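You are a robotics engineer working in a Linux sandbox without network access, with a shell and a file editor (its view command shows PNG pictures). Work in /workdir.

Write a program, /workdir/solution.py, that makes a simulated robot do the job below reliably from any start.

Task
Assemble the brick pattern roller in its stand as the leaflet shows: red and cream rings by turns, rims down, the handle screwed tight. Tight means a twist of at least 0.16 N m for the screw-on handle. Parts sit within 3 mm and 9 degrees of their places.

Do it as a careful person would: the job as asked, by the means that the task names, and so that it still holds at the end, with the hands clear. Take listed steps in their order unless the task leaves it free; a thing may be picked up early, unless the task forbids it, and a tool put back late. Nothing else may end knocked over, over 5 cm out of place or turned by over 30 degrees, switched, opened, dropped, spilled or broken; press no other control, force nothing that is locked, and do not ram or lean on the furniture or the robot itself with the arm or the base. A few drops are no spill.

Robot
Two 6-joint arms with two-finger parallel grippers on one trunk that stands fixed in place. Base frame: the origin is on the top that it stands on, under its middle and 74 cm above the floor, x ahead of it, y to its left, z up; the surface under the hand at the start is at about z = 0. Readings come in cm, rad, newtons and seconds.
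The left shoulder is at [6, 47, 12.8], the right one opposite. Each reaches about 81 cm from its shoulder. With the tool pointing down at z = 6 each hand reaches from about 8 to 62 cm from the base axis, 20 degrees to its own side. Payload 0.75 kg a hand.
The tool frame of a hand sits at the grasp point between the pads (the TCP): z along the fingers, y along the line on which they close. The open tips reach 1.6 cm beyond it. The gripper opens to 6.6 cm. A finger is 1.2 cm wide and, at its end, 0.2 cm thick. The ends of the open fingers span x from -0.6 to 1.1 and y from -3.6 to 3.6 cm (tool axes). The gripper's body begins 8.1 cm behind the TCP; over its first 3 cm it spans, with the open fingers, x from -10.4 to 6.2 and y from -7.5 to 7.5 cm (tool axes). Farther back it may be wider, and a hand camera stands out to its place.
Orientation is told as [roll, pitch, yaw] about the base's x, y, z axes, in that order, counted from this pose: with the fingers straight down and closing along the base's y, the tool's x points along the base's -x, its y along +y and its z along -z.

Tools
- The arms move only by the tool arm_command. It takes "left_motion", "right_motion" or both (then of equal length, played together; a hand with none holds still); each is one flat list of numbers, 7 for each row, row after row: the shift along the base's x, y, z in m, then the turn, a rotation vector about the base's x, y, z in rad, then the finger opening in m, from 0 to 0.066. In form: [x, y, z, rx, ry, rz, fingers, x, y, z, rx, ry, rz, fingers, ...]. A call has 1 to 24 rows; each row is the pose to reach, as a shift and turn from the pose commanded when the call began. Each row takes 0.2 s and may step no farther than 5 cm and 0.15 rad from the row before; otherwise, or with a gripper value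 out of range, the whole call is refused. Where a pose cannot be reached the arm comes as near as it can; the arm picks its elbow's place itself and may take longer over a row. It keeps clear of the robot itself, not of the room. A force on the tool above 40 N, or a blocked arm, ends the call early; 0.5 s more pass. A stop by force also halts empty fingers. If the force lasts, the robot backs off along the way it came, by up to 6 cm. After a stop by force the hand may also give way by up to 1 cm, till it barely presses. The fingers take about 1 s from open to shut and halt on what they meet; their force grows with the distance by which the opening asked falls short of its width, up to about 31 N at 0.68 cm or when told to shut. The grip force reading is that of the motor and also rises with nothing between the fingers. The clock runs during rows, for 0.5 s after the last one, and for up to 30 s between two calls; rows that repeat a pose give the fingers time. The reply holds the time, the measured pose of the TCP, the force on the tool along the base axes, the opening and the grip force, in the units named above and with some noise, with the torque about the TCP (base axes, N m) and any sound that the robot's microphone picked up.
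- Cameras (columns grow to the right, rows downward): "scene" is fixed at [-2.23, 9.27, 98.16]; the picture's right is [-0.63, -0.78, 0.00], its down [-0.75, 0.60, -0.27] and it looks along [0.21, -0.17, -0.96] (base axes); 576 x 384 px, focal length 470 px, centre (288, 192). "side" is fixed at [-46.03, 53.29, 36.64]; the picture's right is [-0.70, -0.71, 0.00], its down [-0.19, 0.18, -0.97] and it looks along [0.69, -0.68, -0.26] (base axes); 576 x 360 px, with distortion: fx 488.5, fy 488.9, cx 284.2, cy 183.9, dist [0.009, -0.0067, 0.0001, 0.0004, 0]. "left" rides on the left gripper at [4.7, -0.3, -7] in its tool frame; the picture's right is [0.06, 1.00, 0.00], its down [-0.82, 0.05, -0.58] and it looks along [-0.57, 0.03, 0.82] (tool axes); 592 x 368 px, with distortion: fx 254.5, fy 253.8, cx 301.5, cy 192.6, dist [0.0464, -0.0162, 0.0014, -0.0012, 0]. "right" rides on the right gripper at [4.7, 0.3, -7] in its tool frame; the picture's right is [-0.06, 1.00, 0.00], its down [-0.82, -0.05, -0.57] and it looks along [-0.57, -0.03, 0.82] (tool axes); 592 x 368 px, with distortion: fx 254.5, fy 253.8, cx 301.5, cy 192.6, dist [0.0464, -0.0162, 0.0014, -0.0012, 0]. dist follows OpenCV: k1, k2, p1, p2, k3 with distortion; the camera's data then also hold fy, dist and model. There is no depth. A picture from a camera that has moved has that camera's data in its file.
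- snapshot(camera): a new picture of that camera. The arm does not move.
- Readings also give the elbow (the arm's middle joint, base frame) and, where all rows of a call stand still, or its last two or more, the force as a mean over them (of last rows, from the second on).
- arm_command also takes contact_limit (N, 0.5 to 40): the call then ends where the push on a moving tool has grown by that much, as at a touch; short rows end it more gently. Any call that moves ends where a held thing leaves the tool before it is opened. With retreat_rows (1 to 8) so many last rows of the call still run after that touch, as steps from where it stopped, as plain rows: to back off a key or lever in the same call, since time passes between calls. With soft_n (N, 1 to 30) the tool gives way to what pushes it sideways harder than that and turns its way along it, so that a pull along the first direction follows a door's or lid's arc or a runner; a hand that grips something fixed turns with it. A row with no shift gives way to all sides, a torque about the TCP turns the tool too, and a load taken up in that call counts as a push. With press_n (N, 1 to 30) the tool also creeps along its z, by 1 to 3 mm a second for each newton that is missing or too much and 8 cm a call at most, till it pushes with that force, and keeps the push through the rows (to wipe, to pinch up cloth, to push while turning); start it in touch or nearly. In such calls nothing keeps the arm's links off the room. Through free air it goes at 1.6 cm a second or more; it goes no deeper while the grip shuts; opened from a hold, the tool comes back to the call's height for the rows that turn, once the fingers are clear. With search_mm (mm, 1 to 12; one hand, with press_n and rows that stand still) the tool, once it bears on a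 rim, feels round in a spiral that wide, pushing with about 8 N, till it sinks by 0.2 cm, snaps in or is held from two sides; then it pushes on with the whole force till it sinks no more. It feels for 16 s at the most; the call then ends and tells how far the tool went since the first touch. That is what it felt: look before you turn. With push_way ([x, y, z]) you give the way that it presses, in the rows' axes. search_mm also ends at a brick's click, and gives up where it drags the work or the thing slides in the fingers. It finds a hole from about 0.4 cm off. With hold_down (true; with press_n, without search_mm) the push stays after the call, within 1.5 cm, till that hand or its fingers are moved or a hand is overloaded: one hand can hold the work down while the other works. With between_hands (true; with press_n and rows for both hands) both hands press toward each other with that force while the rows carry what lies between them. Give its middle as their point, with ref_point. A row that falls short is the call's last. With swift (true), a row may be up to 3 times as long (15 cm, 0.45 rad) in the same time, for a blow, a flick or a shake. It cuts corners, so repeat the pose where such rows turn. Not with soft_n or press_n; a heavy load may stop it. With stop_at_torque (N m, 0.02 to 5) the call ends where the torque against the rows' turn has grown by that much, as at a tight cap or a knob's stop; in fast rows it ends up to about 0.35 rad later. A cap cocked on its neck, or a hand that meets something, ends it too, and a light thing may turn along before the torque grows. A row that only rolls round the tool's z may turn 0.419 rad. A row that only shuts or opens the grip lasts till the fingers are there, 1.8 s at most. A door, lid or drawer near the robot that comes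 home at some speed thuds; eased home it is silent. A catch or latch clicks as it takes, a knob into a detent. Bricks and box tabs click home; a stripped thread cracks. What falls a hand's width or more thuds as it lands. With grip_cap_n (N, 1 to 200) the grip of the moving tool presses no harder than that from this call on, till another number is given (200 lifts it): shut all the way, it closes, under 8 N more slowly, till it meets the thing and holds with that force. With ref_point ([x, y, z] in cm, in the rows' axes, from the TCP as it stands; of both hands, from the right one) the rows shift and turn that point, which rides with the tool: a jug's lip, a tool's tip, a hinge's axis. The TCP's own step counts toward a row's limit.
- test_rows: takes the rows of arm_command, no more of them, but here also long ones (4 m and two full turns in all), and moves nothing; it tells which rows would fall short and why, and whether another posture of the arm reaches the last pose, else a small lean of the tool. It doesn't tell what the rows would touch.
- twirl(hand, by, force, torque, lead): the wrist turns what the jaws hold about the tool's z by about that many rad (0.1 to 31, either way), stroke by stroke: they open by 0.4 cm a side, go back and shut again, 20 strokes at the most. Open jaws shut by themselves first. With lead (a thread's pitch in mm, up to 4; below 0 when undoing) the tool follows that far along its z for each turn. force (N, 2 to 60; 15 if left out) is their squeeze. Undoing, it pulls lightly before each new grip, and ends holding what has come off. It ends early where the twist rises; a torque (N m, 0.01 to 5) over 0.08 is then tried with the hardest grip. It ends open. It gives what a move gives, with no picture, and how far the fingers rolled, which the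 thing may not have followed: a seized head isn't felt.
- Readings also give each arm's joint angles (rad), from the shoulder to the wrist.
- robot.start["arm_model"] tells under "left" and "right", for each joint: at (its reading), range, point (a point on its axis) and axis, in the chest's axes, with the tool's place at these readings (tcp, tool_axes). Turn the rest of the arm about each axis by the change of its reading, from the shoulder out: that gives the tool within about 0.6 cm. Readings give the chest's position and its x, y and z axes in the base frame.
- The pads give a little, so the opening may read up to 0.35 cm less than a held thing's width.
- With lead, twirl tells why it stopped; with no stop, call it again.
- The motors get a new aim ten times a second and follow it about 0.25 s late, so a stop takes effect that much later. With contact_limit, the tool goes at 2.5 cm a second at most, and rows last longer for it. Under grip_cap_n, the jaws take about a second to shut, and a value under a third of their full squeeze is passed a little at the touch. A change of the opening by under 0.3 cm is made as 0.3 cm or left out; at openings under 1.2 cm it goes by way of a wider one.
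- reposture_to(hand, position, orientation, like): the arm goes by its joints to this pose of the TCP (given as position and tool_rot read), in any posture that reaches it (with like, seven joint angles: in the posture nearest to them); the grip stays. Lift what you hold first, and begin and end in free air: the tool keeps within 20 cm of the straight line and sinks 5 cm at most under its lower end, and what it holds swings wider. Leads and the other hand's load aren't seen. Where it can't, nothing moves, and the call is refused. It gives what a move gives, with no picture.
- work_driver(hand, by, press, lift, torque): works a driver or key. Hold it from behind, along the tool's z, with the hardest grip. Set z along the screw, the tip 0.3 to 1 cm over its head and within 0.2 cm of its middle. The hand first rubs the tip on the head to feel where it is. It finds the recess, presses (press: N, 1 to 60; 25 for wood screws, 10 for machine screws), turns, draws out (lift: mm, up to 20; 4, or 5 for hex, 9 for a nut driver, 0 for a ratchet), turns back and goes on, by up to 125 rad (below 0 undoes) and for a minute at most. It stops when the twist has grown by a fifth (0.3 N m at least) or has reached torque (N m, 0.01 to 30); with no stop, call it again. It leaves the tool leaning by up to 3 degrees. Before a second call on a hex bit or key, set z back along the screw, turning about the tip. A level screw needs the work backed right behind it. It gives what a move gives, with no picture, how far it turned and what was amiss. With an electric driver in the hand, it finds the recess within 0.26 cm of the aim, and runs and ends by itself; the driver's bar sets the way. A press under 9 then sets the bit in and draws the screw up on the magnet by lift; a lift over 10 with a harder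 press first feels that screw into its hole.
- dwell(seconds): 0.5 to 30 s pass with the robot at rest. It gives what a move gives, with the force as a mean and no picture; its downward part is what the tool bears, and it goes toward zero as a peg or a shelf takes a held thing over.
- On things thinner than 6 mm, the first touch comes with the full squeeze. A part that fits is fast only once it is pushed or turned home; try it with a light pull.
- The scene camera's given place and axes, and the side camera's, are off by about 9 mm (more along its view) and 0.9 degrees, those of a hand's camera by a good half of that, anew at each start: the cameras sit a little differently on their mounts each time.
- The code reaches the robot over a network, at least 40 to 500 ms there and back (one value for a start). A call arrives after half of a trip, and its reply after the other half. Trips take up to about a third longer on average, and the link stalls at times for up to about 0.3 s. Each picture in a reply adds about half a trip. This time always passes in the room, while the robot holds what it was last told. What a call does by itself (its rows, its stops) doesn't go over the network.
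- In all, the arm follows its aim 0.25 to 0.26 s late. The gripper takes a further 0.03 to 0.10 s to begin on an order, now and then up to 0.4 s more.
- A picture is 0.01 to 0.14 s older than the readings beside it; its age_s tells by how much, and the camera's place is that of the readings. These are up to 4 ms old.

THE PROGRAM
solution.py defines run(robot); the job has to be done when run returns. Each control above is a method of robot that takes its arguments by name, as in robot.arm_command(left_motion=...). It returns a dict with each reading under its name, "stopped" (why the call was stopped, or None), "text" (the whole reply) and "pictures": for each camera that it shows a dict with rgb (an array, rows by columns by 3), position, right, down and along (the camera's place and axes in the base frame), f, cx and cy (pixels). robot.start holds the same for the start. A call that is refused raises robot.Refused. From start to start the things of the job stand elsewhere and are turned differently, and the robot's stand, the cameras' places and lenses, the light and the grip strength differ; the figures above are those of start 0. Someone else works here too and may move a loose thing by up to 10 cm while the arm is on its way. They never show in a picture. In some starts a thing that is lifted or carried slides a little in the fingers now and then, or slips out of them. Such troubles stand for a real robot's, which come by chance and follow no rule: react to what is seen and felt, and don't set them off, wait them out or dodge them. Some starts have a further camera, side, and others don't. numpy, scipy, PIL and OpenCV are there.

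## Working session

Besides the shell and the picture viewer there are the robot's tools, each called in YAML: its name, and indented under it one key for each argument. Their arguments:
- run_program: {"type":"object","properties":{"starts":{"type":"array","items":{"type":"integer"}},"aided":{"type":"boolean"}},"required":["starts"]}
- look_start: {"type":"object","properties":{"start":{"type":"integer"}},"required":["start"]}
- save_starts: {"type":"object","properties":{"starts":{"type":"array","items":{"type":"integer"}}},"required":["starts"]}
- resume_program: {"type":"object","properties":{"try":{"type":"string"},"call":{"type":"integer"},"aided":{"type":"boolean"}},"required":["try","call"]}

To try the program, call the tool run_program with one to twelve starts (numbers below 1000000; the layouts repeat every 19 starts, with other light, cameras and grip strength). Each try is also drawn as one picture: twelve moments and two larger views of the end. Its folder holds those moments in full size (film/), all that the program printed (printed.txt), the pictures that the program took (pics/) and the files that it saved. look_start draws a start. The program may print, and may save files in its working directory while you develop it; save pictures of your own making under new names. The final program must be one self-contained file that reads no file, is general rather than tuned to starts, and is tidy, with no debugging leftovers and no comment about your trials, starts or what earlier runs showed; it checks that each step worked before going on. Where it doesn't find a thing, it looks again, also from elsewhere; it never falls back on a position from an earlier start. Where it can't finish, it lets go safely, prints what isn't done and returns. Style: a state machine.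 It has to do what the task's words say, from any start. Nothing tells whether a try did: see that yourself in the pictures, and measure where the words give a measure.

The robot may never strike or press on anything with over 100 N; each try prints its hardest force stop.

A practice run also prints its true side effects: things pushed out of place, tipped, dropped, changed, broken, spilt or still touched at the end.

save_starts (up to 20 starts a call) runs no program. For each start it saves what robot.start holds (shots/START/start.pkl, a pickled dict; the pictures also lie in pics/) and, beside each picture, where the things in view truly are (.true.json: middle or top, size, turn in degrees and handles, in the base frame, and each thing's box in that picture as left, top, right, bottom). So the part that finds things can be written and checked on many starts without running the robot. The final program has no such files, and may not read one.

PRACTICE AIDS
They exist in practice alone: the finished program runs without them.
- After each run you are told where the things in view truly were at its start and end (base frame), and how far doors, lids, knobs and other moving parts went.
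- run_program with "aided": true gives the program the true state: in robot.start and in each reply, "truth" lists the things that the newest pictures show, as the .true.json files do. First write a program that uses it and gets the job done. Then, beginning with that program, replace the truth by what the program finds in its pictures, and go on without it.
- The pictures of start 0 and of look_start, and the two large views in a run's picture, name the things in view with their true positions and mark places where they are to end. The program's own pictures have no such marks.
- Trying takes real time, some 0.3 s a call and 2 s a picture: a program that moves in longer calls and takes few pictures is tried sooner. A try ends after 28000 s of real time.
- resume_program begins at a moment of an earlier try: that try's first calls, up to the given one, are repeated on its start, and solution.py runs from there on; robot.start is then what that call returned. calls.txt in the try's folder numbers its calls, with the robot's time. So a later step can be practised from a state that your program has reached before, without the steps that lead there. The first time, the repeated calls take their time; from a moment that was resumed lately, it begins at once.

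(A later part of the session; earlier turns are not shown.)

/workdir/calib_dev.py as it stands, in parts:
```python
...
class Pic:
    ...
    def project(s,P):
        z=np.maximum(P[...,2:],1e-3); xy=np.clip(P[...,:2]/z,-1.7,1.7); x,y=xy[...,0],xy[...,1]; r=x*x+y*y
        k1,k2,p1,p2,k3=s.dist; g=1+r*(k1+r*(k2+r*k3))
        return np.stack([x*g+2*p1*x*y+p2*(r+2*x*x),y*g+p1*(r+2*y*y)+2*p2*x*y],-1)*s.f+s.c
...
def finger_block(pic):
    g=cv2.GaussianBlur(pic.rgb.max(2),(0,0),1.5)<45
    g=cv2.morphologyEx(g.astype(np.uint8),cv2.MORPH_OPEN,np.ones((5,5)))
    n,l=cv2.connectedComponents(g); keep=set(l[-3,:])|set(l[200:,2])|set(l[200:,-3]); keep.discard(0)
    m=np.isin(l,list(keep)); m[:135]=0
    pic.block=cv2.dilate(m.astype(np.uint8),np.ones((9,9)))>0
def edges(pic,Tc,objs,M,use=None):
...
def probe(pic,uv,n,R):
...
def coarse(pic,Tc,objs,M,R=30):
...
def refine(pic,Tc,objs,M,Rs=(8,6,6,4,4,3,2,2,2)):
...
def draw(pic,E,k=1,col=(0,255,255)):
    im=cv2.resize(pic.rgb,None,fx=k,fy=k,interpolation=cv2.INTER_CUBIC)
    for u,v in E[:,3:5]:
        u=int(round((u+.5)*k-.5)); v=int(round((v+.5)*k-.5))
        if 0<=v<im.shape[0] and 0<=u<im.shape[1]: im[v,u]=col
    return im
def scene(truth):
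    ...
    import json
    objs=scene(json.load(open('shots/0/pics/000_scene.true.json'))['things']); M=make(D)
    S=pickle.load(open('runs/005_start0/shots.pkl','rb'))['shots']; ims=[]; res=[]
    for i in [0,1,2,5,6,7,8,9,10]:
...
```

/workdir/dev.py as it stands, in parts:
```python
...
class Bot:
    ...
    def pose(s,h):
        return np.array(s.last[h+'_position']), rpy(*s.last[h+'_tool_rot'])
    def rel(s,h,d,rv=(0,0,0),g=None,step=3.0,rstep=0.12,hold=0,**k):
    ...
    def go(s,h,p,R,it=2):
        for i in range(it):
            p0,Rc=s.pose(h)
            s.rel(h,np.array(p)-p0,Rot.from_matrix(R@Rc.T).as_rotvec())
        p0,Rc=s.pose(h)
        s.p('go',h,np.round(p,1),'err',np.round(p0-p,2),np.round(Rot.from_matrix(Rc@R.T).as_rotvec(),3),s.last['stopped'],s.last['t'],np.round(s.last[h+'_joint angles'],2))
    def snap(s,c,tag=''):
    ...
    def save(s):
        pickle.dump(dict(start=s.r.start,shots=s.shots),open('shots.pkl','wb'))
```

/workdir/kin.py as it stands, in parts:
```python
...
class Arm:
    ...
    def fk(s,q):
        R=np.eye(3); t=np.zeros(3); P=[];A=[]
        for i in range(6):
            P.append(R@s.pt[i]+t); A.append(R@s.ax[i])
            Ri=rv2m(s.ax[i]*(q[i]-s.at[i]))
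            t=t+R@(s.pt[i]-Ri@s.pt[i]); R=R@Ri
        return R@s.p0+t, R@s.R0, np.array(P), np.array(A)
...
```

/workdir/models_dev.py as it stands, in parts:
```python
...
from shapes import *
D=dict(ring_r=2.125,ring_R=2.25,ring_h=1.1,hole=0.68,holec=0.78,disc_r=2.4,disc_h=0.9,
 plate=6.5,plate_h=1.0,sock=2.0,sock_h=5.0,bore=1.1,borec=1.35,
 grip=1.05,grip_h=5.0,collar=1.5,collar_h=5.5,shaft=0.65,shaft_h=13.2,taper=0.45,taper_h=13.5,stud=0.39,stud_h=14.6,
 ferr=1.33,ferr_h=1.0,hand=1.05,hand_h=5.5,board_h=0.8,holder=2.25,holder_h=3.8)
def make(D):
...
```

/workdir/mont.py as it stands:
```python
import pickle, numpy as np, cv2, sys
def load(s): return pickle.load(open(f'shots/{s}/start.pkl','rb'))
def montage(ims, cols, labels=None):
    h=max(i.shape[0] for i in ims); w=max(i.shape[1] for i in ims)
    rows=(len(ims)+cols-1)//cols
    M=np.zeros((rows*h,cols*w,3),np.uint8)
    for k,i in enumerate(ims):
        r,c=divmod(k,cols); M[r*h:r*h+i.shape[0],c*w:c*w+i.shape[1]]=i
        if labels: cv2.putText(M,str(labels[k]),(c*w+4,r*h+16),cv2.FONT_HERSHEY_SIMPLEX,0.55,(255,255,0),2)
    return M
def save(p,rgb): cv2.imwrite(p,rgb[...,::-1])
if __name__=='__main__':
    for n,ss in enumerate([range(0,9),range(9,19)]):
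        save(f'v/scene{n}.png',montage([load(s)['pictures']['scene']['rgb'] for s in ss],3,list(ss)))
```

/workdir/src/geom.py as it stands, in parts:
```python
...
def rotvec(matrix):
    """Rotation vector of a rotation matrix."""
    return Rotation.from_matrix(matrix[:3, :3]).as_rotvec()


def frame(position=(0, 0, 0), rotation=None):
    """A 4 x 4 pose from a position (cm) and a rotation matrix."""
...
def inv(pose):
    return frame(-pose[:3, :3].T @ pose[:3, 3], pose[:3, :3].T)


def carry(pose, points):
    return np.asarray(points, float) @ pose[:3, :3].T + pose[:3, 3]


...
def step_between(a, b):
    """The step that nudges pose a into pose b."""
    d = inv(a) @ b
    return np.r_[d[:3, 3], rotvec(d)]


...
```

run_program:
  starts: [0,21,28]
  aided: true

```text
start 0: the program ran to its end; ended at 347 s after 242 calls; force stops 0; side effects: none; picture: runs/006_start0/film.png
truly, at the start (base frame, cm): roller stand middle [17.3, -2.1, 2.5], turned -89.0 degrees; roller axle middle [25.5, -27.5, 8.3], turned -90.0 degrees; end disc middle [11.5, -19.0, 1.3], turned -90.0 degrees; red pattern ring middle [11.0, 21.0, 1.4], turned -90.0 degrees; cream pattern ring middle [17.7, 12.0, 1.4], turned 1.0 degrees; red pattern ring middle [8.7, 13.3, 1.4], turned 76.0 degrees; cream pattern ring middle [28.0, 21.0, 1.4], turned -90.0 degrees; red pattern ring middle [20.9, 24.8, 1.4], turned -85.0 degrees; cream pattern ring middle [26.3, 12.9, 1.4], turned -59.0 degrees; end disc middle [25.5, -19.0, 1.3], turned -90.0 degrees; screw-on handle middle [11.5, -28.0, 3.6], turned -90.0 degrees; roller leaflet middle [46.6, -9.7, 13.3], turned -89.0 degrees; ring parts board middle [19.5, 16.5, 0.4], turned -90.0 degrees; axle parts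 board middle [19.5, -23.5, 1.9], turned -90.0 degrees; grey trial tile middle [51.0, -41.5, 0.4], turned -99.0 degrees
truly, at the end (base frame, cm): roller stand middle [17.3, -2.1, 2.5], turned -89.0 degrees; roller axle middle [25.5, -27.5, 8.3], turned -90.0 degrees; end disc middle [11.5, -19.0, 1.3], turned -90.0 degrees; red pattern ring middle [11.0, 21.0, 1.4], turned -90.0 degrees; cream pattern ring middle [17.7, 12.0, 1.4], turned 1.0 degrees; red pattern ring middle [8.7, 13.3, 1.4], turned 76.0 degrees; cream pattern ring middle [28.0, 21.0, 1.4], turned -90.0 degrees; red pattern ring middle [20.9, 24.8, 1.4], turned -85.0 degrees; cream pattern ring middle [26.3, 12.9, 1.4], turned -59.0 degrees; end disc middle [25.5, -19.0, 1.3], turned -90.0 degrees; screw-on handle middle [11.5, -28.0, 3.6], turned -90.0 degrees; ring parts board middle [19.5, 16.5, 0.4], turned -90.0 degrees; axle parts board middle [19.5, -23.5, 1.9], turned -90.0 degrees; grey trial tile middle [51.0, -41.5, 0.4], turned -99.0 degrees; roller leaflet middle [46.6, -9.7, 13.3], turned -89.0 degrees; red trial tile middle [51.0, -58.5, 0.4], turned -84.0 degrees

start 21: the program ran to its end; ended at 238 s after 242 calls; force stops 0; side effects: none; picture: runs/006_start21/film.png
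truly, at the start (base frame, cm): roller stand middle [28.5, -9.1, 2.5], turned -82.0 degrees; roller axle middle [35.5, -32.5, 8.3], turned -90.0 degrees; end disc middle [21.5, -24.0, 1.3], turned -90.0 degrees; red pattern ring middle [16.6, 16.8, 1.4], turned 90.0 degrees; cream pattern ring middle [29.5, 7.0, 1.4], turned -90.0 degrees; red pattern ring middle [21.0, 7.0, 1.4], turned -90.0 degrees; cream pattern ring middle [38.0, 16.0, 1.4], turned -90.0 degrees; red pattern ring middle [29.2, 19.3, 1.4], turned 170.0 degrees; cream pattern ring middle [39.1, 8.5, 1.4], turned 108.0 degrees; end disc middle [35.5, -24.0, 1.3], turned -90.0 degrees; screw-on handle middle [21.5, -33.0, 3.6], turned -90.0 degrees; axle parts board middle [29.5, -28.5, 1.9], turned -90.0 degrees; ring parts board middle [29.5, 11.5, 0.4], turned -90.0 degrees; roller leaflet middle [57.1, -10.6, 13.3], turned -86.0 degrees; grey trial tile middle [61.0, -46.5, 0.4], turned -99.0 degrees
truly, at the end (base frame, cm): roller stand middle [28.5, -9.1, 2.5], turned -82.0 degrees; roller axle middle [35.5, -32.5, 8.3], turned -90.0 degrees; end disc middle [21.5, -24.0, 1.3], turned -90.0 degrees; red pattern ring middle [16.6, 16.8, 1.4], turned 90.0 degrees; cream pattern ring middle [29.5, 7.0, 1.4], turned -90.0 degrees; red pattern ring middle [21.0, 7.0, 1.4], turned -90.0 degrees; cream pattern ring middle [38.0, 16.0, 1.4], turned -90.0 degrees; red pattern ring middle [29.2, 19.3, 1.4], turned 170.0 degrees; cream pattern ring middle [39.1, 8.5, 1.4], turned 108.0 degrees; end disc middle [35.5, -24.0, 1.3], turned -90.0 degrees; screw-on handle middle [21.5, -33.0, 3.6], turned -90.0 degrees; ring parts board middle [29.5, 11.5, 0.4], turned -90.0 degrees; axle parts board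 middle [29.5, -28.5, 1.9], turned -90.0 degrees; roller leaflet middle [57.1, -10.6, 13.3], turned -86.0 degrees; grey trial tile middle [61.0, -46.5, 0.4], turned -99.0 degrees

start 28: the program ran to its end; ended at 251 s after 242 calls; force stops 0; side effects: none; picture: runs/006_start28/film.png
truly, at the start (base frame, cm): roller stand middle [27.1, -4.0, 2.5], turned -94.0 degrees; roller axle middle [35.5, -27.5, 8.3], turned -90.0 degrees; end disc middle [21.5, -19.0, 1.3], turned -90.0 degrees; red pattern ring middle [24.8, 21.5, 1.4], turned 28.0 degrees; cream pattern ring middle [29.5, 12.0, 1.4], turned -90.0 degrees; red pattern ring middle [20.7, 13.5, 1.4], turned -177.0 degrees; cream pattern ring middle [41.2, 19.1, 1.4], turned 168.0 degrees; red pattern ring middle [33.9, 26.5, 1.2], turned 163.0 degrees; cream pattern ring middle [38.0, 12.0, 1.4], turned -90.0 degrees; end disc middle [35.5, -19.0, 1.3], turned -90.0 degrees; screw-on handle middle [21.5, -28.0, 3.6], turned -90.0 degrees; ring parts board middle [29.5, 16.5, 0.4], turned -90.0 degrees; axle parts board middle [29.5, -23.5, 1.9], turned -90.0 degrees; roller leaflet middle [58.3, -3.0, 13.3], turned -90.0 degrees
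truly, at the end (base frame, cm): roller stand middle [37.0, -4.9, 2.5], turned -97.0 degrees; roller axle middle [35.5, -27.5, 8.3], turned -90.0 degrees; end disc middle [21.5, -19.0, 1.3], turned -90.0 degrees; red pattern ring middle [24.8, 21.5, 1.4], turned 28.0 degrees; cream pattern ring middle [29.5, 12.0, 1.4], turned -90.0 degrees; red pattern ring middle [20.7, 13.5, 1.4], turned -177.0 degrees; cream pattern ring middle [41.2, 19.1, 1.4], turned 168.0 degrees; red pattern ring middle [33.9, 26.5, 1.2], turned 163.0 degrees; cream pattern ring middle [38.0, 12.0, 1.4], turned -90.0 degrees; end disc middle [35.5, -19.0, 1.3], turned -90.0 degrees; screw-on handle middle [21.5, -28.0, 3.6], turned -90.0 degrees; ring parts board middle [29.5, 16.5, 0.4], turned -90.0 degrees; axle parts board middle [29.5, -23.5, 1.9], turned -90.0 degrees; grey trial tile middle [61.0, -41.5, 0.4], turned -99.0 degrees; roller leaflet middle [58.3, -3.0, 13.3], turned -90.0 degrees
```

```bash
cd /workdir
cat > cal_run.py <<'E'
from calib_dev import *
import sys
cv2.setNumThreads(1)
for run in sys.argv[1:]:
    d=pickle.load(open(f'runs/{run}/shots.pkl','rb')); M=make(D); out=[]; prev=None
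    for s in d['shots']:
        T={(t['name'],tuple(t['centre'])):t for t in s['truth']}
        for t in d['start']['truth']:
            if t['name']!='roller stand' and not any(k[0]==t['name'] and np.linalg.norm(np.subtract(k[1],t['centre']))<1 for k in T): T[(t['name'],tuple(t['centre']))]=t
        objs=scene(T.values())
        pic=Pic(s['pic']); finger_block(pic)
        try:
            T0=pic.pose@prev if (s['tag']=='hyst' and out[-1]['tag']=='hyst') else coarse(pic,pic.pose,objs,M)
            Tc,E,r,w,H=refine(pic,T0,objs,M)
        except Exception as e: continue
        prev=inv(pic.pose)@Tc
        out.append(dict(tag=s['tag'],cam=s['cam'],read=s['read'],given=pic.pose,true=Tc,H=H,q=np.mean((abs(r)<1)*w),n=len(E),objs=objs,idx=len(out),pic=s['pic']))
    pickle.dump(dict(start=d['start'],out=out),open(f'runs/{run}/cal.pkl','wb'))
E
export OMP_NUM_THREADS=1; (python3 cal_run.py 006_start0 006_start28 & python3 cal_run.py 006_start21; wait); grep step runs/006_start0/log.txt | head -48 | awk 'NR%1==0' | sed 's/step //' | cut -c1-150 | head -26
```

```text
0 1 [17.41, -3.94, 17.94] [-0.002, -0.202, 1.396] [1.304, 0.166, 0.0, 1.536, 0.017, 1.239, -0.098] [-2.9, -10.4, -2.8] 142.6
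0 1 [17.42, -3.92, 17.96] [-0.002, -0.204, 1.4] [1.304, 0.166, 0.0, 1.536, 0.017, 1.239, -0.099] [-2.7, -11.0, -3.4] 143.7
0 1 [17.56, -3.92, 17.88] [-0.003, -0.202, 1.402] [1.3, 0.168, 0.0, 1.534, 0.017, 1.239, -0.105] [-3.5, -9.3, -2.3] 145.6
0 1 [17.8, -3.93, 17.89] [-0.003, -0.202, 1.4] [1.295, 0.169, 0.0, 1.532, 0.017, 1.237, -0.11] [-2.7, -8.9, -2.2] 146.8
0 1 [17.88, -3.92, 17.91] [-0.003, -0.204, 1.402] [1.295, 0.169, 0.0, 1.532, 0.017, 1.237, -0.112] [-2.8, -6.2, -0.7] 148.6
0 1 [18.06, -3.87, 17.93] [-0.005, -0.206, 1.401] [1.29, 0.171, 0.0, 1.529, 0.019, 1.237, -0.115] [-3.4, -11.4, -3.2] 149.7
0 -1 [18.08, -3.85, 17.95] [-0.005, -0.206, 1.4] [1.29, 0.171, 0.0, 1.527, 0.019, 1.237, -0.115] [-1.0, -5.2, -0.6] 151.6
0 -1 [18.08, -3.84, 17.95] [-0.005, -0.206, 1.4] [1.29, 0.171, 0.0, 1.527, 0.019, 1.237, -0.115] [0.6, 0.7, 1.2] 152.7
0 -1 [17.93, -3.8, 17.96] [-0.003, -0.206, 1.4] [1.293, 0.171, 0.0, 1.527, 0.019, 1.237, -0.112] [1.3, 3.7, 2.1] 154.5
0 -1 [17.8, -3.77, 17.94] [-0.003, -0.206, 1.4] [1.297, 0.173, 0.0, 1.527, 0.019, 1.237, -0.108] [1.7, 3.3, 3.5] 155.7
0 -1 [17.61, -3.74, 17.94] [-0.002, -0.206, 1.4] [1.3, 0.171, 0.0, 1.527, 0.019, 1.237, -0.105] [1.0, 2.4, 1.5] 157.5
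0 -1 [17.5, -3.71, 17.91] [-0.002, -0.204, 1.4] [1.304, 0.171, 0.0, 1.529, 0.019, 1.237, -0.101] [2.7, 8.7, 4.4] 158.7
0 -1 [17.26, -3.66, 17.88] [-0.002, -0.204, 1.401] [1.309, 0.171, 0.0, 1.529, 0.017, 1.237, -0.096] [3.4, 7.8, 4.7] 160.5
0 -1 [17.16, -3.66, 17.87] [-0.002, -0.204, 1.4] [1.311, 0.171, 0.0, 1.531, 0.017, 1.237, -0.094] [2.7, 6.1, 2.5] 161.6
0 -1 [17.05, -3.65, 17.8] [-0.002, -0.202, 1.4] [1.314, 0.171, 0.0, 1.532, 0.016, 1.236, -0.091] [3.0, 8.7, 4.7] 163.4
0 -1 [16.85, -3.61, 17.78] [-0.002, -0.202, 1.4] [1.319, 0.171, 0.0, 1.534, 0.016, 1.236, -0.084] [2.5, 9.1, 3.8] 164.6
0 -1 [16.72, -3.62, 17.73] [-0.002, -0.202, 1.4] [1.321, 0.171, 0.0, 1.536, 0.014, 1.236, -0.082] [3.2, 9.2, 2.6] 166.4
0 -1 [16.63, -3.61, 17.72] [-0.002, -0.201, 1.399] [1.325, 0.171, 0.0, 1.536, 0.014, 1.236, -0.079] [2.8, 9.8, 1.3] 167.6
0 1 [16.58, -3.62, 17.72] [-0.002, -0.201, 1.399] [1.326, 0.169, 0.0, 1.536, 0.014, 1.236, -0.077] [1.8, 9.5, 2.2] 169.5
0 1 [16.58, -3.63, 17.71] [-0.002, -0.201, 1.399] [1.326, 0.169, 0.0, 1.538, 0.014, 1.234, -0.077] [1.2, 6.6, 1.0] 170.6
0 1 [16.74, -3.67, 17.7] [-0.002, -0.201, 1.399] [1.323, 0.169, 0.0, 1.538, 0.014, 1.234, -0.08] [1.5, 4.0, 0.1] 172.5
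0 1 [16.92, -3.74, 17.72] [-0.004, -0.201, 1.399] [1.318, 0.169, 0.0, 1.538, 0.014, 1.234, -0.086] [-0.2, -0.9, -1.6] 173.6
0 1 [17.03, -3.76, 17.75] [-0.004, -0.203, 1.401] [1.314, 0.169, 0.0, 1.538, 0.014, 1.234, -0.089] [-1.9, -2.9, -3.5] 175.5
0 1 [17.16, -3.78, 17.76] [-0.004, -0.203, 1.401] [1.312, 0.169, 0.0, 1.538, 0.014, 1.234, -0.093] [-1.7, -4.2, -3.4] 176.6
1 1 [17.21, -3.78, 17.79] [-0.004, -0.203, 1.401] [1.311, 0.169, 0.0, 1.536, 0.014, 1.236, -0.094] [-2.7, -9.9, -5.0] 178.5
1 1 [17.24, -3.67, 17.95] [-0.005, -0.208, 1.401] [1.311, 0.169, 0.0, 1.531, 0.014, 1.236, -0.094] [-4.3, -11.7, -4.6] 179.6
```

```bash
cd /workdir; cat > cal_an.py <<'E'
from calib_dev import *
from kin import Arm
from scipy.optimize import least_squares
np.set_printoptions(precision=2,suppress=True,linewidth=170)
R0=np.diag([-1.,1,-1])
def tool(read,h): return frame(read[h+'_position'],Rotation.from_euler('xyz',read[h+'_tool_rot']).as_matrix()@R0)
for run in ['006_start0','006_start21','006_start28']:
    d=pickle.load(open(f'runs/{run}/cal.pkl','rb'))
    for h in('right','left'):
        A=Arm(d['start'],h); O=[o for o in d['out'] if o['cam']==h and o['tag']=='cal' and o['q']>0.5 and np.sqrt(np.diag(np.linalg.inv(o['H']))[:3]).max()<0.06]
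        mount=inv(tool(O[0]['read'],h))@O[0]['given']
        Q=[np.array(o['read'][h+'_joint angles'])[[0,1,3,4,5,6]] for o in O]
        F=[A.fk(q) for q in Q]
        Err=np.array([step_between(tool(o['read'],h),o['true']@inv(mount)) for o in O])
        fkerr=np.array([np.linalg.norm(f[0]-o['read'][h+'_position']) for f,o in zip(F,O)])
        def design(o,f,q,lvl):
            T=tool(o['read'],h); R=T[:3,:3]; p,_,P,Ax=f
            J=np.vstack([R.T@np.cross(Ax,p-P).T,R.T@Ax.T])
            X=[np.eye(6)]
            if lvl>=1: X.append(J[:,:5])
            if lvl>=2:
                lev=lambda i,pt:np.dot(np.cross(pt-P[i],-UP),Ax[i])/30
                com=p-12*R[:,2]
                X+= [J[:,[1]]*lev(1,com),J[:,[2]]*lev(2,com),J[:,[3]]*lev(3,com)*3,J[:,[4]]*lev(4,com)*3]
            if lvl>=3:
                X+=[np.vstack([R.T,np.zeros((3,3))]),np.vstack([R.T@np.cross(np.eye(3)[:2],p-P[0]).T,R.T[:,:2]])]
            if lvl>=4:
                X+=[J*(q-np.mean(Q,0))]
            return np.hstack(X)
        print(run,h,len(O),'fk err',fkerr.max().round(2),'mean',Err.mean(0)*[1,1,1,57.3,57.3,57.3])
        W=np.array([1,1,1,10,10,10])
        for lvl in range(5):
            X=np.vstack([design(o,f,q,lvl)*W[:,None] for o,f,q in zip(O,F,Q)]); y=(Err*W).ravel(); w=np.ones(len(y))
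            for it in range(10):
                th=np.linalg.solve(X.T@(X*w[:,None])+1e-3*np.eye(X.shape[1]),X.T@(w*y)); r=(y-X@th).reshape(-1,6); w=np.repeat(1/(1+(r**2).sum(1)/0.3**2),6)
            print('  lvl',lvl,'mad',1.48*np.median(abs(r/W),0)*[10,10,10,57.3,57.3,57.3], (np.r_[th[:3],57.3*th[3:15]] if lvl in(1,2) else ''))
E
python3 cal_an.py
```

```text
006_start0 right 22 fk err 0.08 mean [ 0.53 -0.47 -0.12 -0.06  0.66  2.55]
  lvl 0 mad [3.17 2.56 1.49 0.75 0.4  0.14] 
  lvl 1 mad [0.9  1.23 1.16 0.27 0.2  0.12] [ 0.34 -0.2  -0.13 -0.08  0.13  1.82 -0.73  0.06 -0.03 -0.07  0.92]
  lvl 2 mad [0.78 1.1  0.74 0.28 0.32 0.15] [ 0.36 -0.19 -0.19 -0.11 -0.01  1.83 -0.73  0.89 -0.87 -0.1   1.   -0.56  0.8  -1.34 -0.03]
  lvl 3 mad [0.88 0.91 0.61 0.23 0.21 0.19] 
  lvl 4 mad [0.75 0.85 0.49 0.23 0.25 0.14] 
006_start0 left 9 fk err 0.08 mean [-0.21 -0.08  0.74 -1.99  1.57 -1.34]
  lvl 0 mad [3.01 2.08 1.39 1.64 1.92 0.7 ] 
  lvl 1 mad [1.26 0.73 1.71 0.44 0.29 0.3 ] [-0.48 -0.25  0.59 -0.2   0.25 -2.79  0.74  0.35 -0.23 -2.62  0.94]
  lvl 2 mad [1.31 0.88 1.85 0.46 0.64 0.32] [-0.52 -0.3   0.75 -0.5  -0.04 -2.52  0.51  1.03  0.04 -2.29  1.59 -0.43 -0.76  1.88  1.49]
  lvl 3 mad [1.04 1.22 0.71 0.29 0.39 0.17] 
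  lvl 4 mad [0.42 0.77 0.59 0.51 0.26 0.21] 
006_start21 right 21 fk err 0.1 mean [ 1.09  0.27 -0.22 -1.43  0.88  1.96]
  lvl 0 mad [1.45 3.65 1.26 0.76 1.5  0.46] 
  lvl 1 mad [0.72 0.84 0.45 0.22 0.14 0.08] [ 0.88  0.24 -0.24 -0.12  0.33  1.02 -1.12  0.22 -0.22  1.92  1.37]
  lvl 2 mad [0.76 0.93 0.66 0.21 0.23 0.08] [ 0.89  0.25 -0.39 -0.13  0.27  1.03 -1.12  0.9  -1.25  1.91  1.17 -0.49  1.23 -1.31 -0.73]
  lvl 3 mad [0.62 0.56 0.43 0.14 0.2  0.09] 
  lvl 4 mad [0.55 0.48 0.44 0.1  0.19 0.1 ] 
006_start21 left 10 fk err 0.08 mean [-0.86 -0.06  0.37 -4.61  0.31 -3.46]
  lvl 0 mad [0.93 3.19 1.39 0.67 2.7  0.98] 
  lvl 1 mad [1.12 1.99 1.1  0.37 0.34 0.11] [-0.55  0.34  0.12 -0.87  0.27 -5.99  2.29  0.15  0.25 -5.07 -1.28]
  lvl 2 mad [1.   1.95 1.15 0.41 0.42 0.13] [-0.54  0.35  0.06 -0.87  0.27 -5.99  2.3   0.23  0.94 -5.07 -1.33 -0.02 -0.64 -0.34 -0.4 ]
  lvl 3 mad [1.21 1.94 0.76 0.37 0.29 0.35] 
  lvl 4 mad [1.08 1.74 0.9  0.41 0.35 0.48] 
006_start28 right 22 fk err 0.08 mean [ 0.43 -0.28 -0.42 -0.87 -0.1   1.24]
  lvl 0 mad [1.42 2.15 1.09 0.6  1.47 0.6 ] 
  lvl 1 mad [0.84 0.92 0.54 0.14 0.17 0.13] [ 0.27 -0.31 -0.16  0.38 -0.2   0.48 -0.97 -0.19 -0.27  2.03  0.9 ]
  lvl 2 mad [0.78 0.95 0.33 0.18 0.18 0.12] [ 0.28 -0.31 -0.2   0.39 -0.28  0.49 -0.97  0.44  0.59  2.03  1.   -0.39 -0.94 -0.91  0.46]
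  lvl 3 mad [0.19 0.57 0.3  0.1  0.13 0.1 ] 
  lvl 4 mad [0.4  0.51 0.55 0.14 0.12 0.08] 
006_start28 left 20 fk err 0.09 mean [-0.22  0.19 -0.08  2.02  0.46  0.7 ]
  lvl 0 mad [1.77 2.65 1.54 0.97 2.87 0.93] 
  lvl 1 mad [0.95 2.11 0.83 0.43 0.25 0.15] [-0.32  0.18  0.15  0.26 -0.38  1.85 -1.12 -0.04 -0.51  2.94  1.08]
  lvl 2 mad [0.85 1.64 0.55 0.37 0.29 0.19] [-0.34  0.18  0.24  0.34 -0.28  1.82 -1.09 -0.63 -3.05  2.87  0.98  0.26  2.73  0.23 -0.46]
  lvl 3 mad [1.1  1.23 0.49 0.35 0.26 0.25] 
  lvl 4 mad [1.14 1.17 0.46 0.45 0.26 0.31] 
```

```bash
cd /workdir; cat > cal_an2.py <<'E'
from calib_dev import *
from kin import Arm
np.set_printoptions(precision=2,suppress=True,linewidth=170)
R0=np.diag([-1.,1,-1])
def tool(read,h): return frame(read[h+'_position'],Rotation.from_euler('xyz',read[h+'_tool_rot']).as_matrix()@R0)
for run in ['006_start21']:
    d=pickle.load(open(f'runs/{run}/cal.pkl','rb')); h='right'
    O=[o for o in d['out'] if o['tag']=='hyst']; mount=inv(tool(O[0]['read'],h))@O[0]['given']
    ref=None
    for o in O:
        T=tool(o['read'],h); Tt=o['true']@inv(mount); e=np.r_[10*(Tt[:3,3]-T[:3,3]),57.3*rotvec(Tt[:3,:3]@T[:3,:3].T)]
        if ref is None: ref=e;p0=T[:3,3]
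        print(10*(T[:3,3]-p0),e-ref,round(o['q'],2))
    h='left'; A=Arm(d['start'],h)
for run,h in [('006_start28','left'),('006_start21','right')]:
    d=pickle.load(open(f'runs/{run}/cal.pkl','rb')); A=Arm(d['start'],h)
    O=[o for o in d['out'] if o['cam']==h and o['tag']=='cal' and o['q']>0.5 and np.sqrt(np.diag(np.linalg.inv(o['H']))[:3]).max()<0.06]
    mount=inv(tool(O[0]['read'],h))@O[0]['given']; Js=[];Es=[];Qs=[]
    for o in O:
        q=np.array(o['read'][h+'_joint angles'])[[0,1,3,4,5,6]]; p,_,P,Ax=A.fk(q); T=tool(o['read'],h); R=T[:3,:3]
        Js.append(np.vstack([R.T@np.cross(Ax,p-P).T,R.T@Ax.T])); Es.append(step_between(T,o['true']@inv(mount))); Qs.append(q)
    W=np.array([1,1,1,10,10,10])[:,None]
    X=np.vstack([np.hstack([np.eye(6),J[:,:5]])*W for J in Js]); y=np.concatenate([e*W[:,0] for e in Es]); th=np.linalg.lstsq(X,y,rcond=None)[0]
    pq=None
    for J,e,q in zip(Js,Es,Qs):
        print(q, 57.3*np.linalg.solve(J,e-th[:6]), np.sign(q-pq).astype(int) if pq is not None else ''); pq=q
E
python3 cal_an2.py
```

```text
[0. 0. 0.] [0. 0. 0. 0. 0. 0.] 0.52
[ 3.7  0.5 -0.7] [ 0.18 -0.25  0.16  0.08  0.02 -0.03] 0.55
[ 6.5 -0.2 -1.6] [ 0.58 -0.16  0.42  0.03  0.17 -0.04] 0.54
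[ 6.7  0.2 -1.4] [ 0.52 -0.3   0.33  0.08  0.14 -0.05] 0.56
[ 4.1  0.5 -2.6] [-0.07  0.03 -0.03  0.1  -0.11 -0.1 ] 0.53
[ 0.6  1.7 -4.4] [ 0.12 -0.18  0.03  0.04  0.1  -0.04] 0.52
[-1.6  1.8 -5.5] [ 0.38  0.03  0.22 -0.02  0.04 -0.12] 0.53
[-4.9  1.4 -5.9] [-0.18 -0.2   0.17 -0.02 -0.03 -0.1 ] 0.54
[-8.2  1.6 -6. ] [-0.31 -0.03  0.09 -0.06 -0.16 -0.06] 0.55
[-8.1  1.4 -5.9] [-0.26 -0.07 -0.16  0.01 -0.18 -0.15] 0.56
[-5.8  0.3 -5.8] [ 0.06 -0.1   0.3   0.03 -0.01 -0.1 ] 0.56
[-3.6  0.2 -3.8] [ 0.58 -0.09  0.34  0.02  0.06 -0.11] 0.51
[-1.7  3.1 -0.4] [-0.47 -0.32  0.1  -0.01 -0.15 -0.08] 0.54
[-0.9  4.9 -0.4] [-0.14 -0.2  -0.14 -0.02  0.01 -0.14] 0.55
[-0.9  7.8 -0.2] [ 0.34 -0.23  0.11 -0.02 -0.02 -0.12] 0.53
[-0.9  7.9 -0.2] [ 0.28 -0.2   0.11 -0.03 -0.05 -0.11] 0.54
[-0.9  6.4 -2.1] [-0.   -0.24 -0.16 -0.01 -0.09 -0.1 ] 0.55
[-1.2  3.  -5.6] [ 0.46 -0.27  0.34  0.01 -0.03 -0.17] 0.52
[-1.8  0.2 -6.1] [ 0.23 -0.37  0.29 -0.04 -0.1  -0.1 ] 0.54
[-1.1 -2.1 -5.5] [ 0.01 -0.45  0.12  0.1   0.01 -0.04] 0.54
[-1.8 -5.5 -5.6] [-0.03 -0.28  0.1   0.1  -0.05 -0.03] 0.53
[-1.7 -5.5 -5.4] [-0.07 -0.22 -0.07  0.07 -0.07 -0.05] 0.55
[-1.1 -5.  -4.3] [ 0.28 -0.16  0.01  0.06 -0.01  0.01] 0.53
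[-1.  -1.4 -1.1] [-0.22 -0.38 -0.12  0.03 -0.14 -0.06] 0.56
[-0.5 -0.5  1.7] [ 0.03 -0.65  0.23  0.01  0.03 -0.03] 0.54
[-0.8 -1.   3.1] [ 0.28 -0.15  0.06  0.07  0.08  0.02] 0.52
[-0.7 -0.6  6.6] [-0.06 -0.3   0.27  0.02  0.06  0.01] 0.57
[-0.6 -0.3  6.8] [-0.26 -0.24 -0.    0.02 -0.03 -0.02] 0.56
[0.  0.9 5.3] [ 0.15 -0.53  0.39  0.05 -0.03  0.03] 0.56
[0.3 0.6 3.1] [-0.89 -0.03  0.16  0.09 -0.06 -0.1 ] 0.56
[0.1 0.8 0.4] [ 0.27 -0.35 -0.09  0.07  0.06 -0.01] 0.54
[ 0.   0.8 -2.6] [ 0.54 -0.44  0.16  0.05  0.06  0.01] 0.54
[-0.2  0.4 -5.6] [ 0.46 -0.29 -0.01  0.02  0.05  0.02] 0.55
[-0.6  0.  -5.9] [ 0.12 -0.22 -0.23  0.06 -0.07 -0.04] 0.56
[-0.8 -0.3 -4.5] [ 0.42 -0.25  0.35  0.05  0.01 -0.13] 0.55
[-1.1 -0.5 -2.6] [ 0.44 -0.14  0.23  0.03  0.05 -0.03] 0.53
[ 1.08  0.93  0.41  0.05  1.97 -0.01] [-0.9   0.33 -1.26  2.67  1.4   0.43] 
[ 0.83  0.21  1.38  0.01  1.72 -0.42] [-1.2   0.01 -0.7   2.84  1.17 -0.06] [-1 -1  1 -1 -1 -1]
[ 1.18  0.76  0.32 -0.09  2.04  0.05] [-0.88 -0.85  1.16  2.72  0.08  0.56] [ 1  1 -1 -1  1  1]
[ 1.06  0.58  1.11  0.09  1.2  -0.41] [-0.88 -0.24  0.48  2.86 -0.51  0.28] [-1 -1  1  1 -1 -1]
[ 1.09  0.92  0.27 -0.26  1.9   0.96] [ -1.98  12.14 -25.08   3.23  13.5   -3.87] [ 1  1 -1 -1  1  1]
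[ 1.23  0.67  0.95 -0.09  1.53  1.19] [-1.39  0.13 -0.92  3.55  1.42 -0.16] [ 1 -1  1  1 -1  1]
[ 0.8   0.28  1.22 -0.21  1.82 -0.69] [-1.19  0.07 -0.73  2.86  1.1  -0.1 ] [-1 -1  1 -1  1 -1]
[ 1.31  0.58  0.96 -0.24  1.65  1.52] [-1.12 -1.01  0.98  3.11  0.11  0.05] [ 1  1 -1 -1 -1  1]
[ 1.13  0.49  1.26 -0.04  1.42 -0.5 ] [-1.11 -0.16 -0.38  2.89  0.97 -0.  ] [-1 -1  1  1 -1 -1]
[ 1.31  0.19  1.48 -0.39  1.4   1.4 ] [-1.19 -0.98  0.84  2.98  0.09  0.06] [ 1 -1  1 -1 -1  1]
[ 1.25  0.36  1.27 -0.15  1.38  0.44] [-0.72 -0.24 -0.28  2.62  1.05  0.84] [-1  1 -1  1 -1 -1]
[0.99 0.14 1.81 0.05 1.38 1.19] [-0.89  1.58 -2.69  2.69  3.04  0.58] [-1 -1  1  1  0  1]
[ 1.18  0.6   0.93 -0.13  1.6   0.7 ] [-1.59  0.24 -1.11  3.56  1.38 -0.67] [ 1  1 -1 -1  1 -1]
[1.14 0.34 1.25 0.01 1.44 0.02] [-1.57 -0.58  0.66  3.33 -0.02 -0.74] [-1 -1  1  1 -1 -1]
[ 0.69  0.1   1.68  0.18  1.48 -1.27] [-1.21 -0.51 -0.12  2.87  0.8   0.08] [-1 -1  1  1  1 -1]
[0.99 0.96 0.45 0.29 1.83 0.96] [-1.41 -2.72  4.91  3.25 -1.96 -0.81] [ 1  1 -1  1  1  1]
[ 0.73  0.16  1.78  0.24  1.02 -1.21] [-1.15  0.01 -0.57  3.04  0.99 -0.01] [-1 -1  1 -1 -1 -1]
[ 1.06  0.58  1.01 -0.04  1.49  0.12] [-1.24 -0.81  1.02  3.21 -0.11  0.19] [ 1  1 -1 -1  1  1]
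[ 1.15  0.57  0.95 -0.06  1.62  0.57] [-1.33  0.18 -1.06  3.21  1.54 -0.22] [ 1 -1 -1 -1  1  1]
[ 1.14  0.08  1.86 -0.2   1.34 -0.72] [-1.75  0.43 -1.55  3.49  2.01 -0.84] [-1 -1  1 -1 -1 -1]
[ 0.98  0.29  1.24  0.04  1.57 -1.26] [-0.98 -0.29  0.51  1.88  1.02  0.2 ] 
[ 1.04  0.12  1.44 -0.1   1.56  0.24] [-0.99 -0.06  0.2   1.83  1.21  0.17] [ 1 -1  1 -1 -1  1]
[ 0.71 -0.07  1.59  0.09  1.87  0.4 ] [-1.14  0.22 -0.31  1.81  1.53  0.01] [-1 -1  1  1  1  1]
[0.79 0.57 0.73 0.06 2.14 0.5 ] [-1.13  0.76 -1.62  1.92  2.31 -0.09] [ 1  1 -1 -1  1  1]
[ 0.77  0.05  1.6   0.04  1.59 -0.6 ] [-0.96  0.11 -0.07  1.84  1.21  0.2 ] [-1 -1  1 -1 -1 -1]
[ 1.    0.06  1.52  0.08  1.38 -0.  ] [-1.09  0.08 -0.07  1.97  1.46  0.02] [ 1  1 -1  1 -1  1]
[ 0.87  0.09  1.36 -0.09  1.48  0.8 ] [-1.2   0.8  -1.23  2.08  2.11  0.07] [-1  1 -1 -1  1  1]
[ 0.62 -0.18  1.72 -0.21  1.7  -1.54] [-1.38  0.47 -0.38  1.98  1.16 -0.32] [-1 -1  1 -1  1 -1]
[ 0.65 -0.25  1.78 -0.05  1.36  0.53] [-1.39 -0.01  0.07  2.24  1.04 -0.44] [ 1 -1  1  1 -1  1]
[ 0.5  -0.22  1.81  0.05  1.34  0.07] [-1.67  0.43 -0.17  2.58  1.03 -0.68] [-1  1  1  1 -1 -1]
[ 0.6  -0.26  1.9  -0.12  1.58 -0.12] [-1.5   0.61 -0.57  2.12  1.37 -0.33] [ 1 -1  1 -1  1 -1]
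[0.9  0.15 1.33 0.11 1.72 0.16] [-0.91  0.06 -0.09  1.76  1.43  0.05] [ 1  1 -1  1  1  1]
[ 0.58  0.11  1.42  0.13  1.75 -2.69] [-1.43  0.3  -0.33  2.29  1.44 -0.34] [-1 -1  1  1  1 -1]
[ 0.84 -0.38  1.87 -0.04  1.53 -0.68] [-1.38  0.24 -0.07  2.14  1.21 -0.25] [ 1 -1  1 -1 -1  1]
[ 0.94 -0.05  1.65 -0.16  1.58  1.12] [-0.93  0.17  0.    1.65  1.34  0.21] [ 1  1 -1 -1  1  1]
[ 0.86 -0.09  1.66 -0.15  1.73 -1.45] [-1.46  0.62 -0.7   2.    1.61 -0.44] [-1 -1  1  1  1 -1]
[ 0.64 -0.06  1.53 -0.08  1.88 -0.05] [-1.42  0.71 -0.84  1.99  1.73 -0.26] [-1  1 -1  1  1  1]
[1.03 0.22 1.35 0.   1.8  0.39] [-1.06  0.36 -0.43  1.81  1.75  0.06] [ 1  1 -1  1 -1  1]
[ 0.97  0.36  1.12  0.12  1.72 -1.38] [-0.86 -0.71  1.11  1.77  0.68  0.2 ] [-1  1 -1  1 -1 -1]
[ 0.8  -0.03  1.62 -0.15  1.54 -0.17] [-1.12  0.12 -0.1   1.94  1.22  0.08] [-1 -1  1 -1 -1  1]
[ 0.47  0.21  1.24  0.21  1.95 -2.07] [-1.17  0.45 -0.88  2.06  1.81 -0.04] [-1  1 -1  1  1 -1]
```

```bash
cd /workdir; cat > dims.py <<'E'
from calib_dev import *
import json,glob,os
np.set_printoptions(precision=2,suppress=True,linewidth=170)
objs=scene(json.load(open('shots/0/pics/000_scene.true.json'))['things']); M=make(D)
S=pickle.load(open('runs/005_start0/shots.pkl','rb'))['shots']
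ps=[S[i]['pic'] for i in (0,1,2,5,6,7,8,9,10)]
for n in '032_right 036_right 042_right 046_right 049_right 055_right 059_left 062_left 066_left'.split():
    p=json.load(open(f'runs/004_start0/pics/{n}.json')); p['rgb']=cv2.imread(f'runs/004_start0/pics/{n}.png')[...,::-1].copy(); ps.append(p)
pics=[Pic(p) for p in ps]
for p in pics: finger_block(p)
if os.path.exists('v/dimposes.pkl'): Ts=pickle.load(open('v/dimposes.pkl','rb'))
else: Ts=[coarse(p,p.pose,objs,M) for p in pics]
G={}; 
for k,p in enumerate(pics):
    Tc,E,r,w,H=refine(p,Ts[k],objs,M,(5,4,3,2,2)); Ts[k]=Tc
    for i,(n,T) in enumerate(objs):
        if np.linalg.norm(T[:3,3]-Tc[:3,3])>24 or n=='board': continue
        # own pose of each object
        E=edges(p,Tc,objs,M,[i])
        if len(E)<60: continue
        off,w=probe(p,E[:,3:5],E[:,5:7],3.5); P=E[:,9:12]
        sq=np.abs(P[:,:2]).max(1); rr=np.hypot(P[:,0],P[:,1])
        for j in range(len(E)):
            half=None
            for key in D:
                if key.endswith('_h'): continue
                if abs(rr[j]-D[key])<1e-4: half=key; rad=np.r_[P[j,:2]/rr[j],0]
                elif abs(sq[j]-D[key])<1e-4 and half is None: half=key; rad=np.r_[np.sign(P[j,:2])*(abs(abs(P[j,:2])-sq[j])<1e-4),0]
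            if half is None: continue
            z=round(P[j,2],3); z=z if any(abs(z-v)<1e-6 for v in list(D.values())+[0]) else 'v'
            a=[(p.project(carry(inv(Tc)@T,P[j]+0.01*d))-E[j,3:5])@E[j,5:7]/0.01 for d in (rad,UP,(1,0,0)*np.ones(3),(0,1,0)*np.ones(3))]
            G.setdefault((n,half,z),[]).append((a[0],a[1],off[j],w[j],a[2],a[3]))
pickle.dump(Ts,open('v/dimposes.pkl','wb'))
for k in sorted(G,key=str):
    g=np.array(G[k]); A=g[:,[0,1,4,5]]; w=g[:,3]
    if len(g)<15: continue
    for it in range(6):
        x=np.linalg.solve(A.T@(A*w[:,None])+30*np.eye(4),A.T@(w*g[:,2])); r=g[:,2]-A@x; w=g[:,3]/(1+r**2)
    print(k,len(g),'half %.3f dz %.3f dxy'%(D[k[1]]+x[0],x[1]),x[2:],'w %.2f mad %.2f'%(g[:,3].mean(),np.median(abs(r))))
E
sed -i 's/shaft=0.65,shaft_h=13.2,taper=0.45,taper_h=13.5/shaft=0.7,shaft_h=13.45,taper=0.48,taper_h=13.7/; s/hand=1.05/hand=1.0/; s/ferr=1.33/ferr=1.3/; s/borec=1.35/borec=1.3/' models_dev.py; python3 dims.py
```

```text
('axle', 'collar', 'v') 18 half 1.484 dz -0.000 dxy [-0.  0.] w 0.93 mad 0.32
('axle', 'collar', np.float64(5.0)) 79 half 1.460 dz -0.084 dxy [-0.03  0.01] w 0.92 mad 0.60
('axle', 'collar', np.float64(5.5)) 165 half 1.497 dz -0.046 dxy [0.02 0.01] w 0.85 mad 0.32
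('axle', 'grip', 'v') 86 half 1.049 dz -0.000 dxy [-0.01 -0.02] w 0.88 mad 0.64
('axle', 'shaft', 'v') 275 half 0.700 dz -0.000 dxy [0. 0.] w 0.90 mad 0.19
('axle', 'shaft', np.float64(13.45)) 44 half 0.702 dz 0.037 dxy [-0.   -0.02] w 0.88 mad 0.27
('axle', 'stud', 'v') 24 half 0.379 dz -0.000 dxy [ 0.02 -0.01] w 0.94 mad 0.37
('axle', 'stud', np.float64(14.6)) 24 half 0.357 dz -0.044 dxy [-0. -0.] w 0.89 mad 0.38
('axle', 'taper', np.float64(13.7)) 28 half 0.483 dz 0.026 dxy [-0.01  0.01] w 0.91 mad 0.33
('disc', 'disc_r', 'v') 32 half 2.394 dz -0.000 dxy [ 0.02 -0.01] w 0.94 mad 0.36
('disc', 'disc_r', np.float64(0.0)) 76 half 2.418 dz 0.085 dxy [0.03 0.  ] w 0.97 mad 0.48
('disc', 'disc_r', np.float64(0.9)) 275 half 2.410 dz 0.026 dxy [ 0.02 -0.02] w 0.97 mad 0.29
('disc', 'holec', np.float64(0.9)) 95 half 0.767 dz -0.016 dxy [ 0.03 -0.06] w 0.92 mad 0.54
('handle', 'ferr', 'v') 18 half 1.267 dz -0.000 dxy [-0.06  0.01] w 0.85 mad 0.67
('handle', 'ferr', np.float64(0.0)) 47 half 1.308 dz 0.196 dxy [ 0.04 -0.07] w 0.81 mad 0.41
('handle', 'ferr', np.float64(1.0)) 63 half 1.300 dz 0.018 dxy [-0.02  0.  ] w 0.78 mad 0.86
('handle', 'hand', 'v') 132 half 0.986 dz 0.000 dxy [-0.01 -0.02] w 0.84 mad 0.63
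('handle', 'hand', np.float64(1.0)) 30 half 1.006 dz -0.011 dxy [0.04 0.03] w 0.88 mad 0.78
('handle', 'hand', np.float64(5.5)) 120 half 0.999 dz 0.001 dxy [-0.02  0.01] w 0.89 mad 0.47
('holder', 'ring_R', 'v') 51 half 2.298 dz -0.000 dxy [ 0.05 -0.03] w 0.63 mad 1.24
('holder', 'ring_R', np.float64(0.8)) 60 half 2.310 dz 0.070 dxy [-0.06  0.02] w 0.70 mad 0.61
('holder', 'ring_R', np.float64(3.8)) 100 half 2.275 dz 0.018 dxy [-0.05  0.01] w 0.74 mad 0.50
('ring', 'holder', np.float64(0.0)) 174 half 2.263 dz 0.004 dxy [0.   0.01] w 0.86 mad 0.58
('ring', 'holec', np.float64(1.1)) 184 half 0.767 dz -0.019 dxy [0.01 0.01] w 0.79 mad 0.85
('ring', 'ring_r', 'v') 48 half 2.165 dz -0.000 dxy [ 0.   -0.01] w 0.48 mad 0.94
('ring', 'ring_r', np.float64(1.1)) 418 half 2.210 dz 0.001 dxy [-0.01 -0.01] w 0.64 mad 1.26
('stand', 'borec', np.float64(5.0)) 160 half 1.259 dz 0.076 dxy [-0.01 -0.06] w 0.74 mad 0.84
('stand', 'plate', np.float64(1.0)) 488 half 6.487 dz 0.056 dxy [-0.04  0.  ] w 0.85 mad 0.48
('stand', 'sock', 'v') 103 half 2.033 dz 0.000 dxy [-0.04 -0.01] w 0.61 mad 0.66
('stand', 'sock', np.float64(1.0)) 77 half 1.974 dz -0.060 dxy [-0.03 -0.01] w 0.71 mad 1.04
('stand', 'sock', np.float64(5.0)) 260 half 2.007 dz -0.015 dxy [-0.01  0.01] w 0.79 mad 0.38
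```

```bash
cd /workdir; sed -i 's/ring_r=2.125,ring_R=2.25/ring_r=2.25,ring_R=2.3/; s/hole=0.68,holec=0.78/hole=0.73,holec=0.8/; s/holder=2.25/holder=2.29/;s/shaft_h=13.45/shaft_h=13.5/;s/taper_h=13.7/taper_h=13.75/;s/stud=0.39/stud=0.38/;s/plate_h=1.0/plate_h=1.1/;s/ferr_h=1.0/ferr_h=1.02/' models_dev.py; python3 dims.py | grep -E "ring|stand|disc"; cat > ov.py <<'E'
from calib_dev import *
import json
objs=scene(json.load(open('shots/0/pics/000_scene.true.json'))['things']); M=make(D)
S=pickle.load(open('runs/005_start0/shots.pkl','rb'))['shots']
ps=[S[i]['pic'] for i in (0,1,2,5,6,7,8,9,10)]
for n in '032_right 036_right 042_right 046_right 049_right 055_right 059_left 062_left 066_left'.split():
    p=json.load(open(f'runs/004_start0/pics/{n}.json')); p['rgb']=cv2.imread(f'runs/004_start0/pics/{n}.png')[...,::-1].copy(); ps.append(p)
Ts=pickle.load(open('v/dimposes.pkl','rb')); ims=[]
M=make(D)
for k,(cx,cy) in [(15,(302,120)),(17,(311,110)),(11,(300,120)),(8,(315,78)),(6,(312,98)),(5,(316,130))]:
    p=Pic(ps[k]); p.rgb=(255*(p.rgb/255)**.7).astype(np.uint8); im=draw(p,edges(p,Ts[k],objs,M),4); im=cv2.dilate((im==(0,255,255)).all(2).astype(np.uint8),np.ones((2,2)))[...,None]*np.array([0,255,255],np.uint8)|im*0 if 0 else im
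    m=cv2.dilate((im==(0,255,255)).all(2).astype(np.uint8),np.ones((2,2)))>0; im[m]=(0,255,255)
    ims.append(im[(cy-72)*4:(cy+72)*4,(cx-72)*4:(cx+72)*4])
save('v/a.png',montage(ims,3))
E
python3 ov.py
```

```text
('disc', 'disc_r', 'v') 31 half 2.406 dz -0.000 dxy [0.02 0.  ] w 0.95 mad 0.20
('disc', 'disc_r', np.float64(0.0)) 76 half 2.413 dz 0.043 dxy [0.02 0.01] w 0.97 mad 0.40
('disc', 'disc_r', np.float64(0.9)) 275 half 2.419 dz 0.010 dxy [ 0.02 -0.01] w 0.97 mad 0.27
('disc', 'holec', np.float64(0.9)) 106 half 0.826 dz -0.008 dxy [ 0. -0.] w 0.92 mad 0.74
('ring', 'holec', np.float64(1.1)) 208 half 0.812 dz 0.057 dxy [ 0.01 -0.05] w 0.89 mad 0.70
('ring', 'ring_R', np.float64(0.0)) 171 half 2.367 dz -0.030 dxy [0.01 0.09] w 0.91 mad 0.48
('ring', 'ring_r', 'v') 46 half 2.247 dz 0.000 dxy [-0.02 -0.06] w 0.66 mad 0.71
('ring', 'ring_r', np.float64(1.1)) 436 half 2.281 dz -0.023 dxy [-0.  0.] w 0.80 mad 0.64
('stand', 'borec', np.float64(5.0)) 160 half 1.276 dz 0.041 dxy [ 0.03 -0.02] w 0.84 mad 0.85
('stand', 'plate', np.float64(1.1)) 490 half 6.495 dz 0.012 dxy [-0.01 -0.  ] w 0.85 mad 0.44
('stand', 'sock', 'v') 104 half 2.054 dz 0.000 dxy [-0.03 -0.03] w 0.64 mad 0.83
('stand', 'sock', np.float64(1.1)) 78 half 2.010 dz -0.000 dxy [-0.03 -0.04] w 0.79 mad 0.57
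('stand', 'sock', np.float64(5.0)) 260 half 2.024 dz -0.049 dxy [-0.03  0.03] w 0.83 mad 0.71
```

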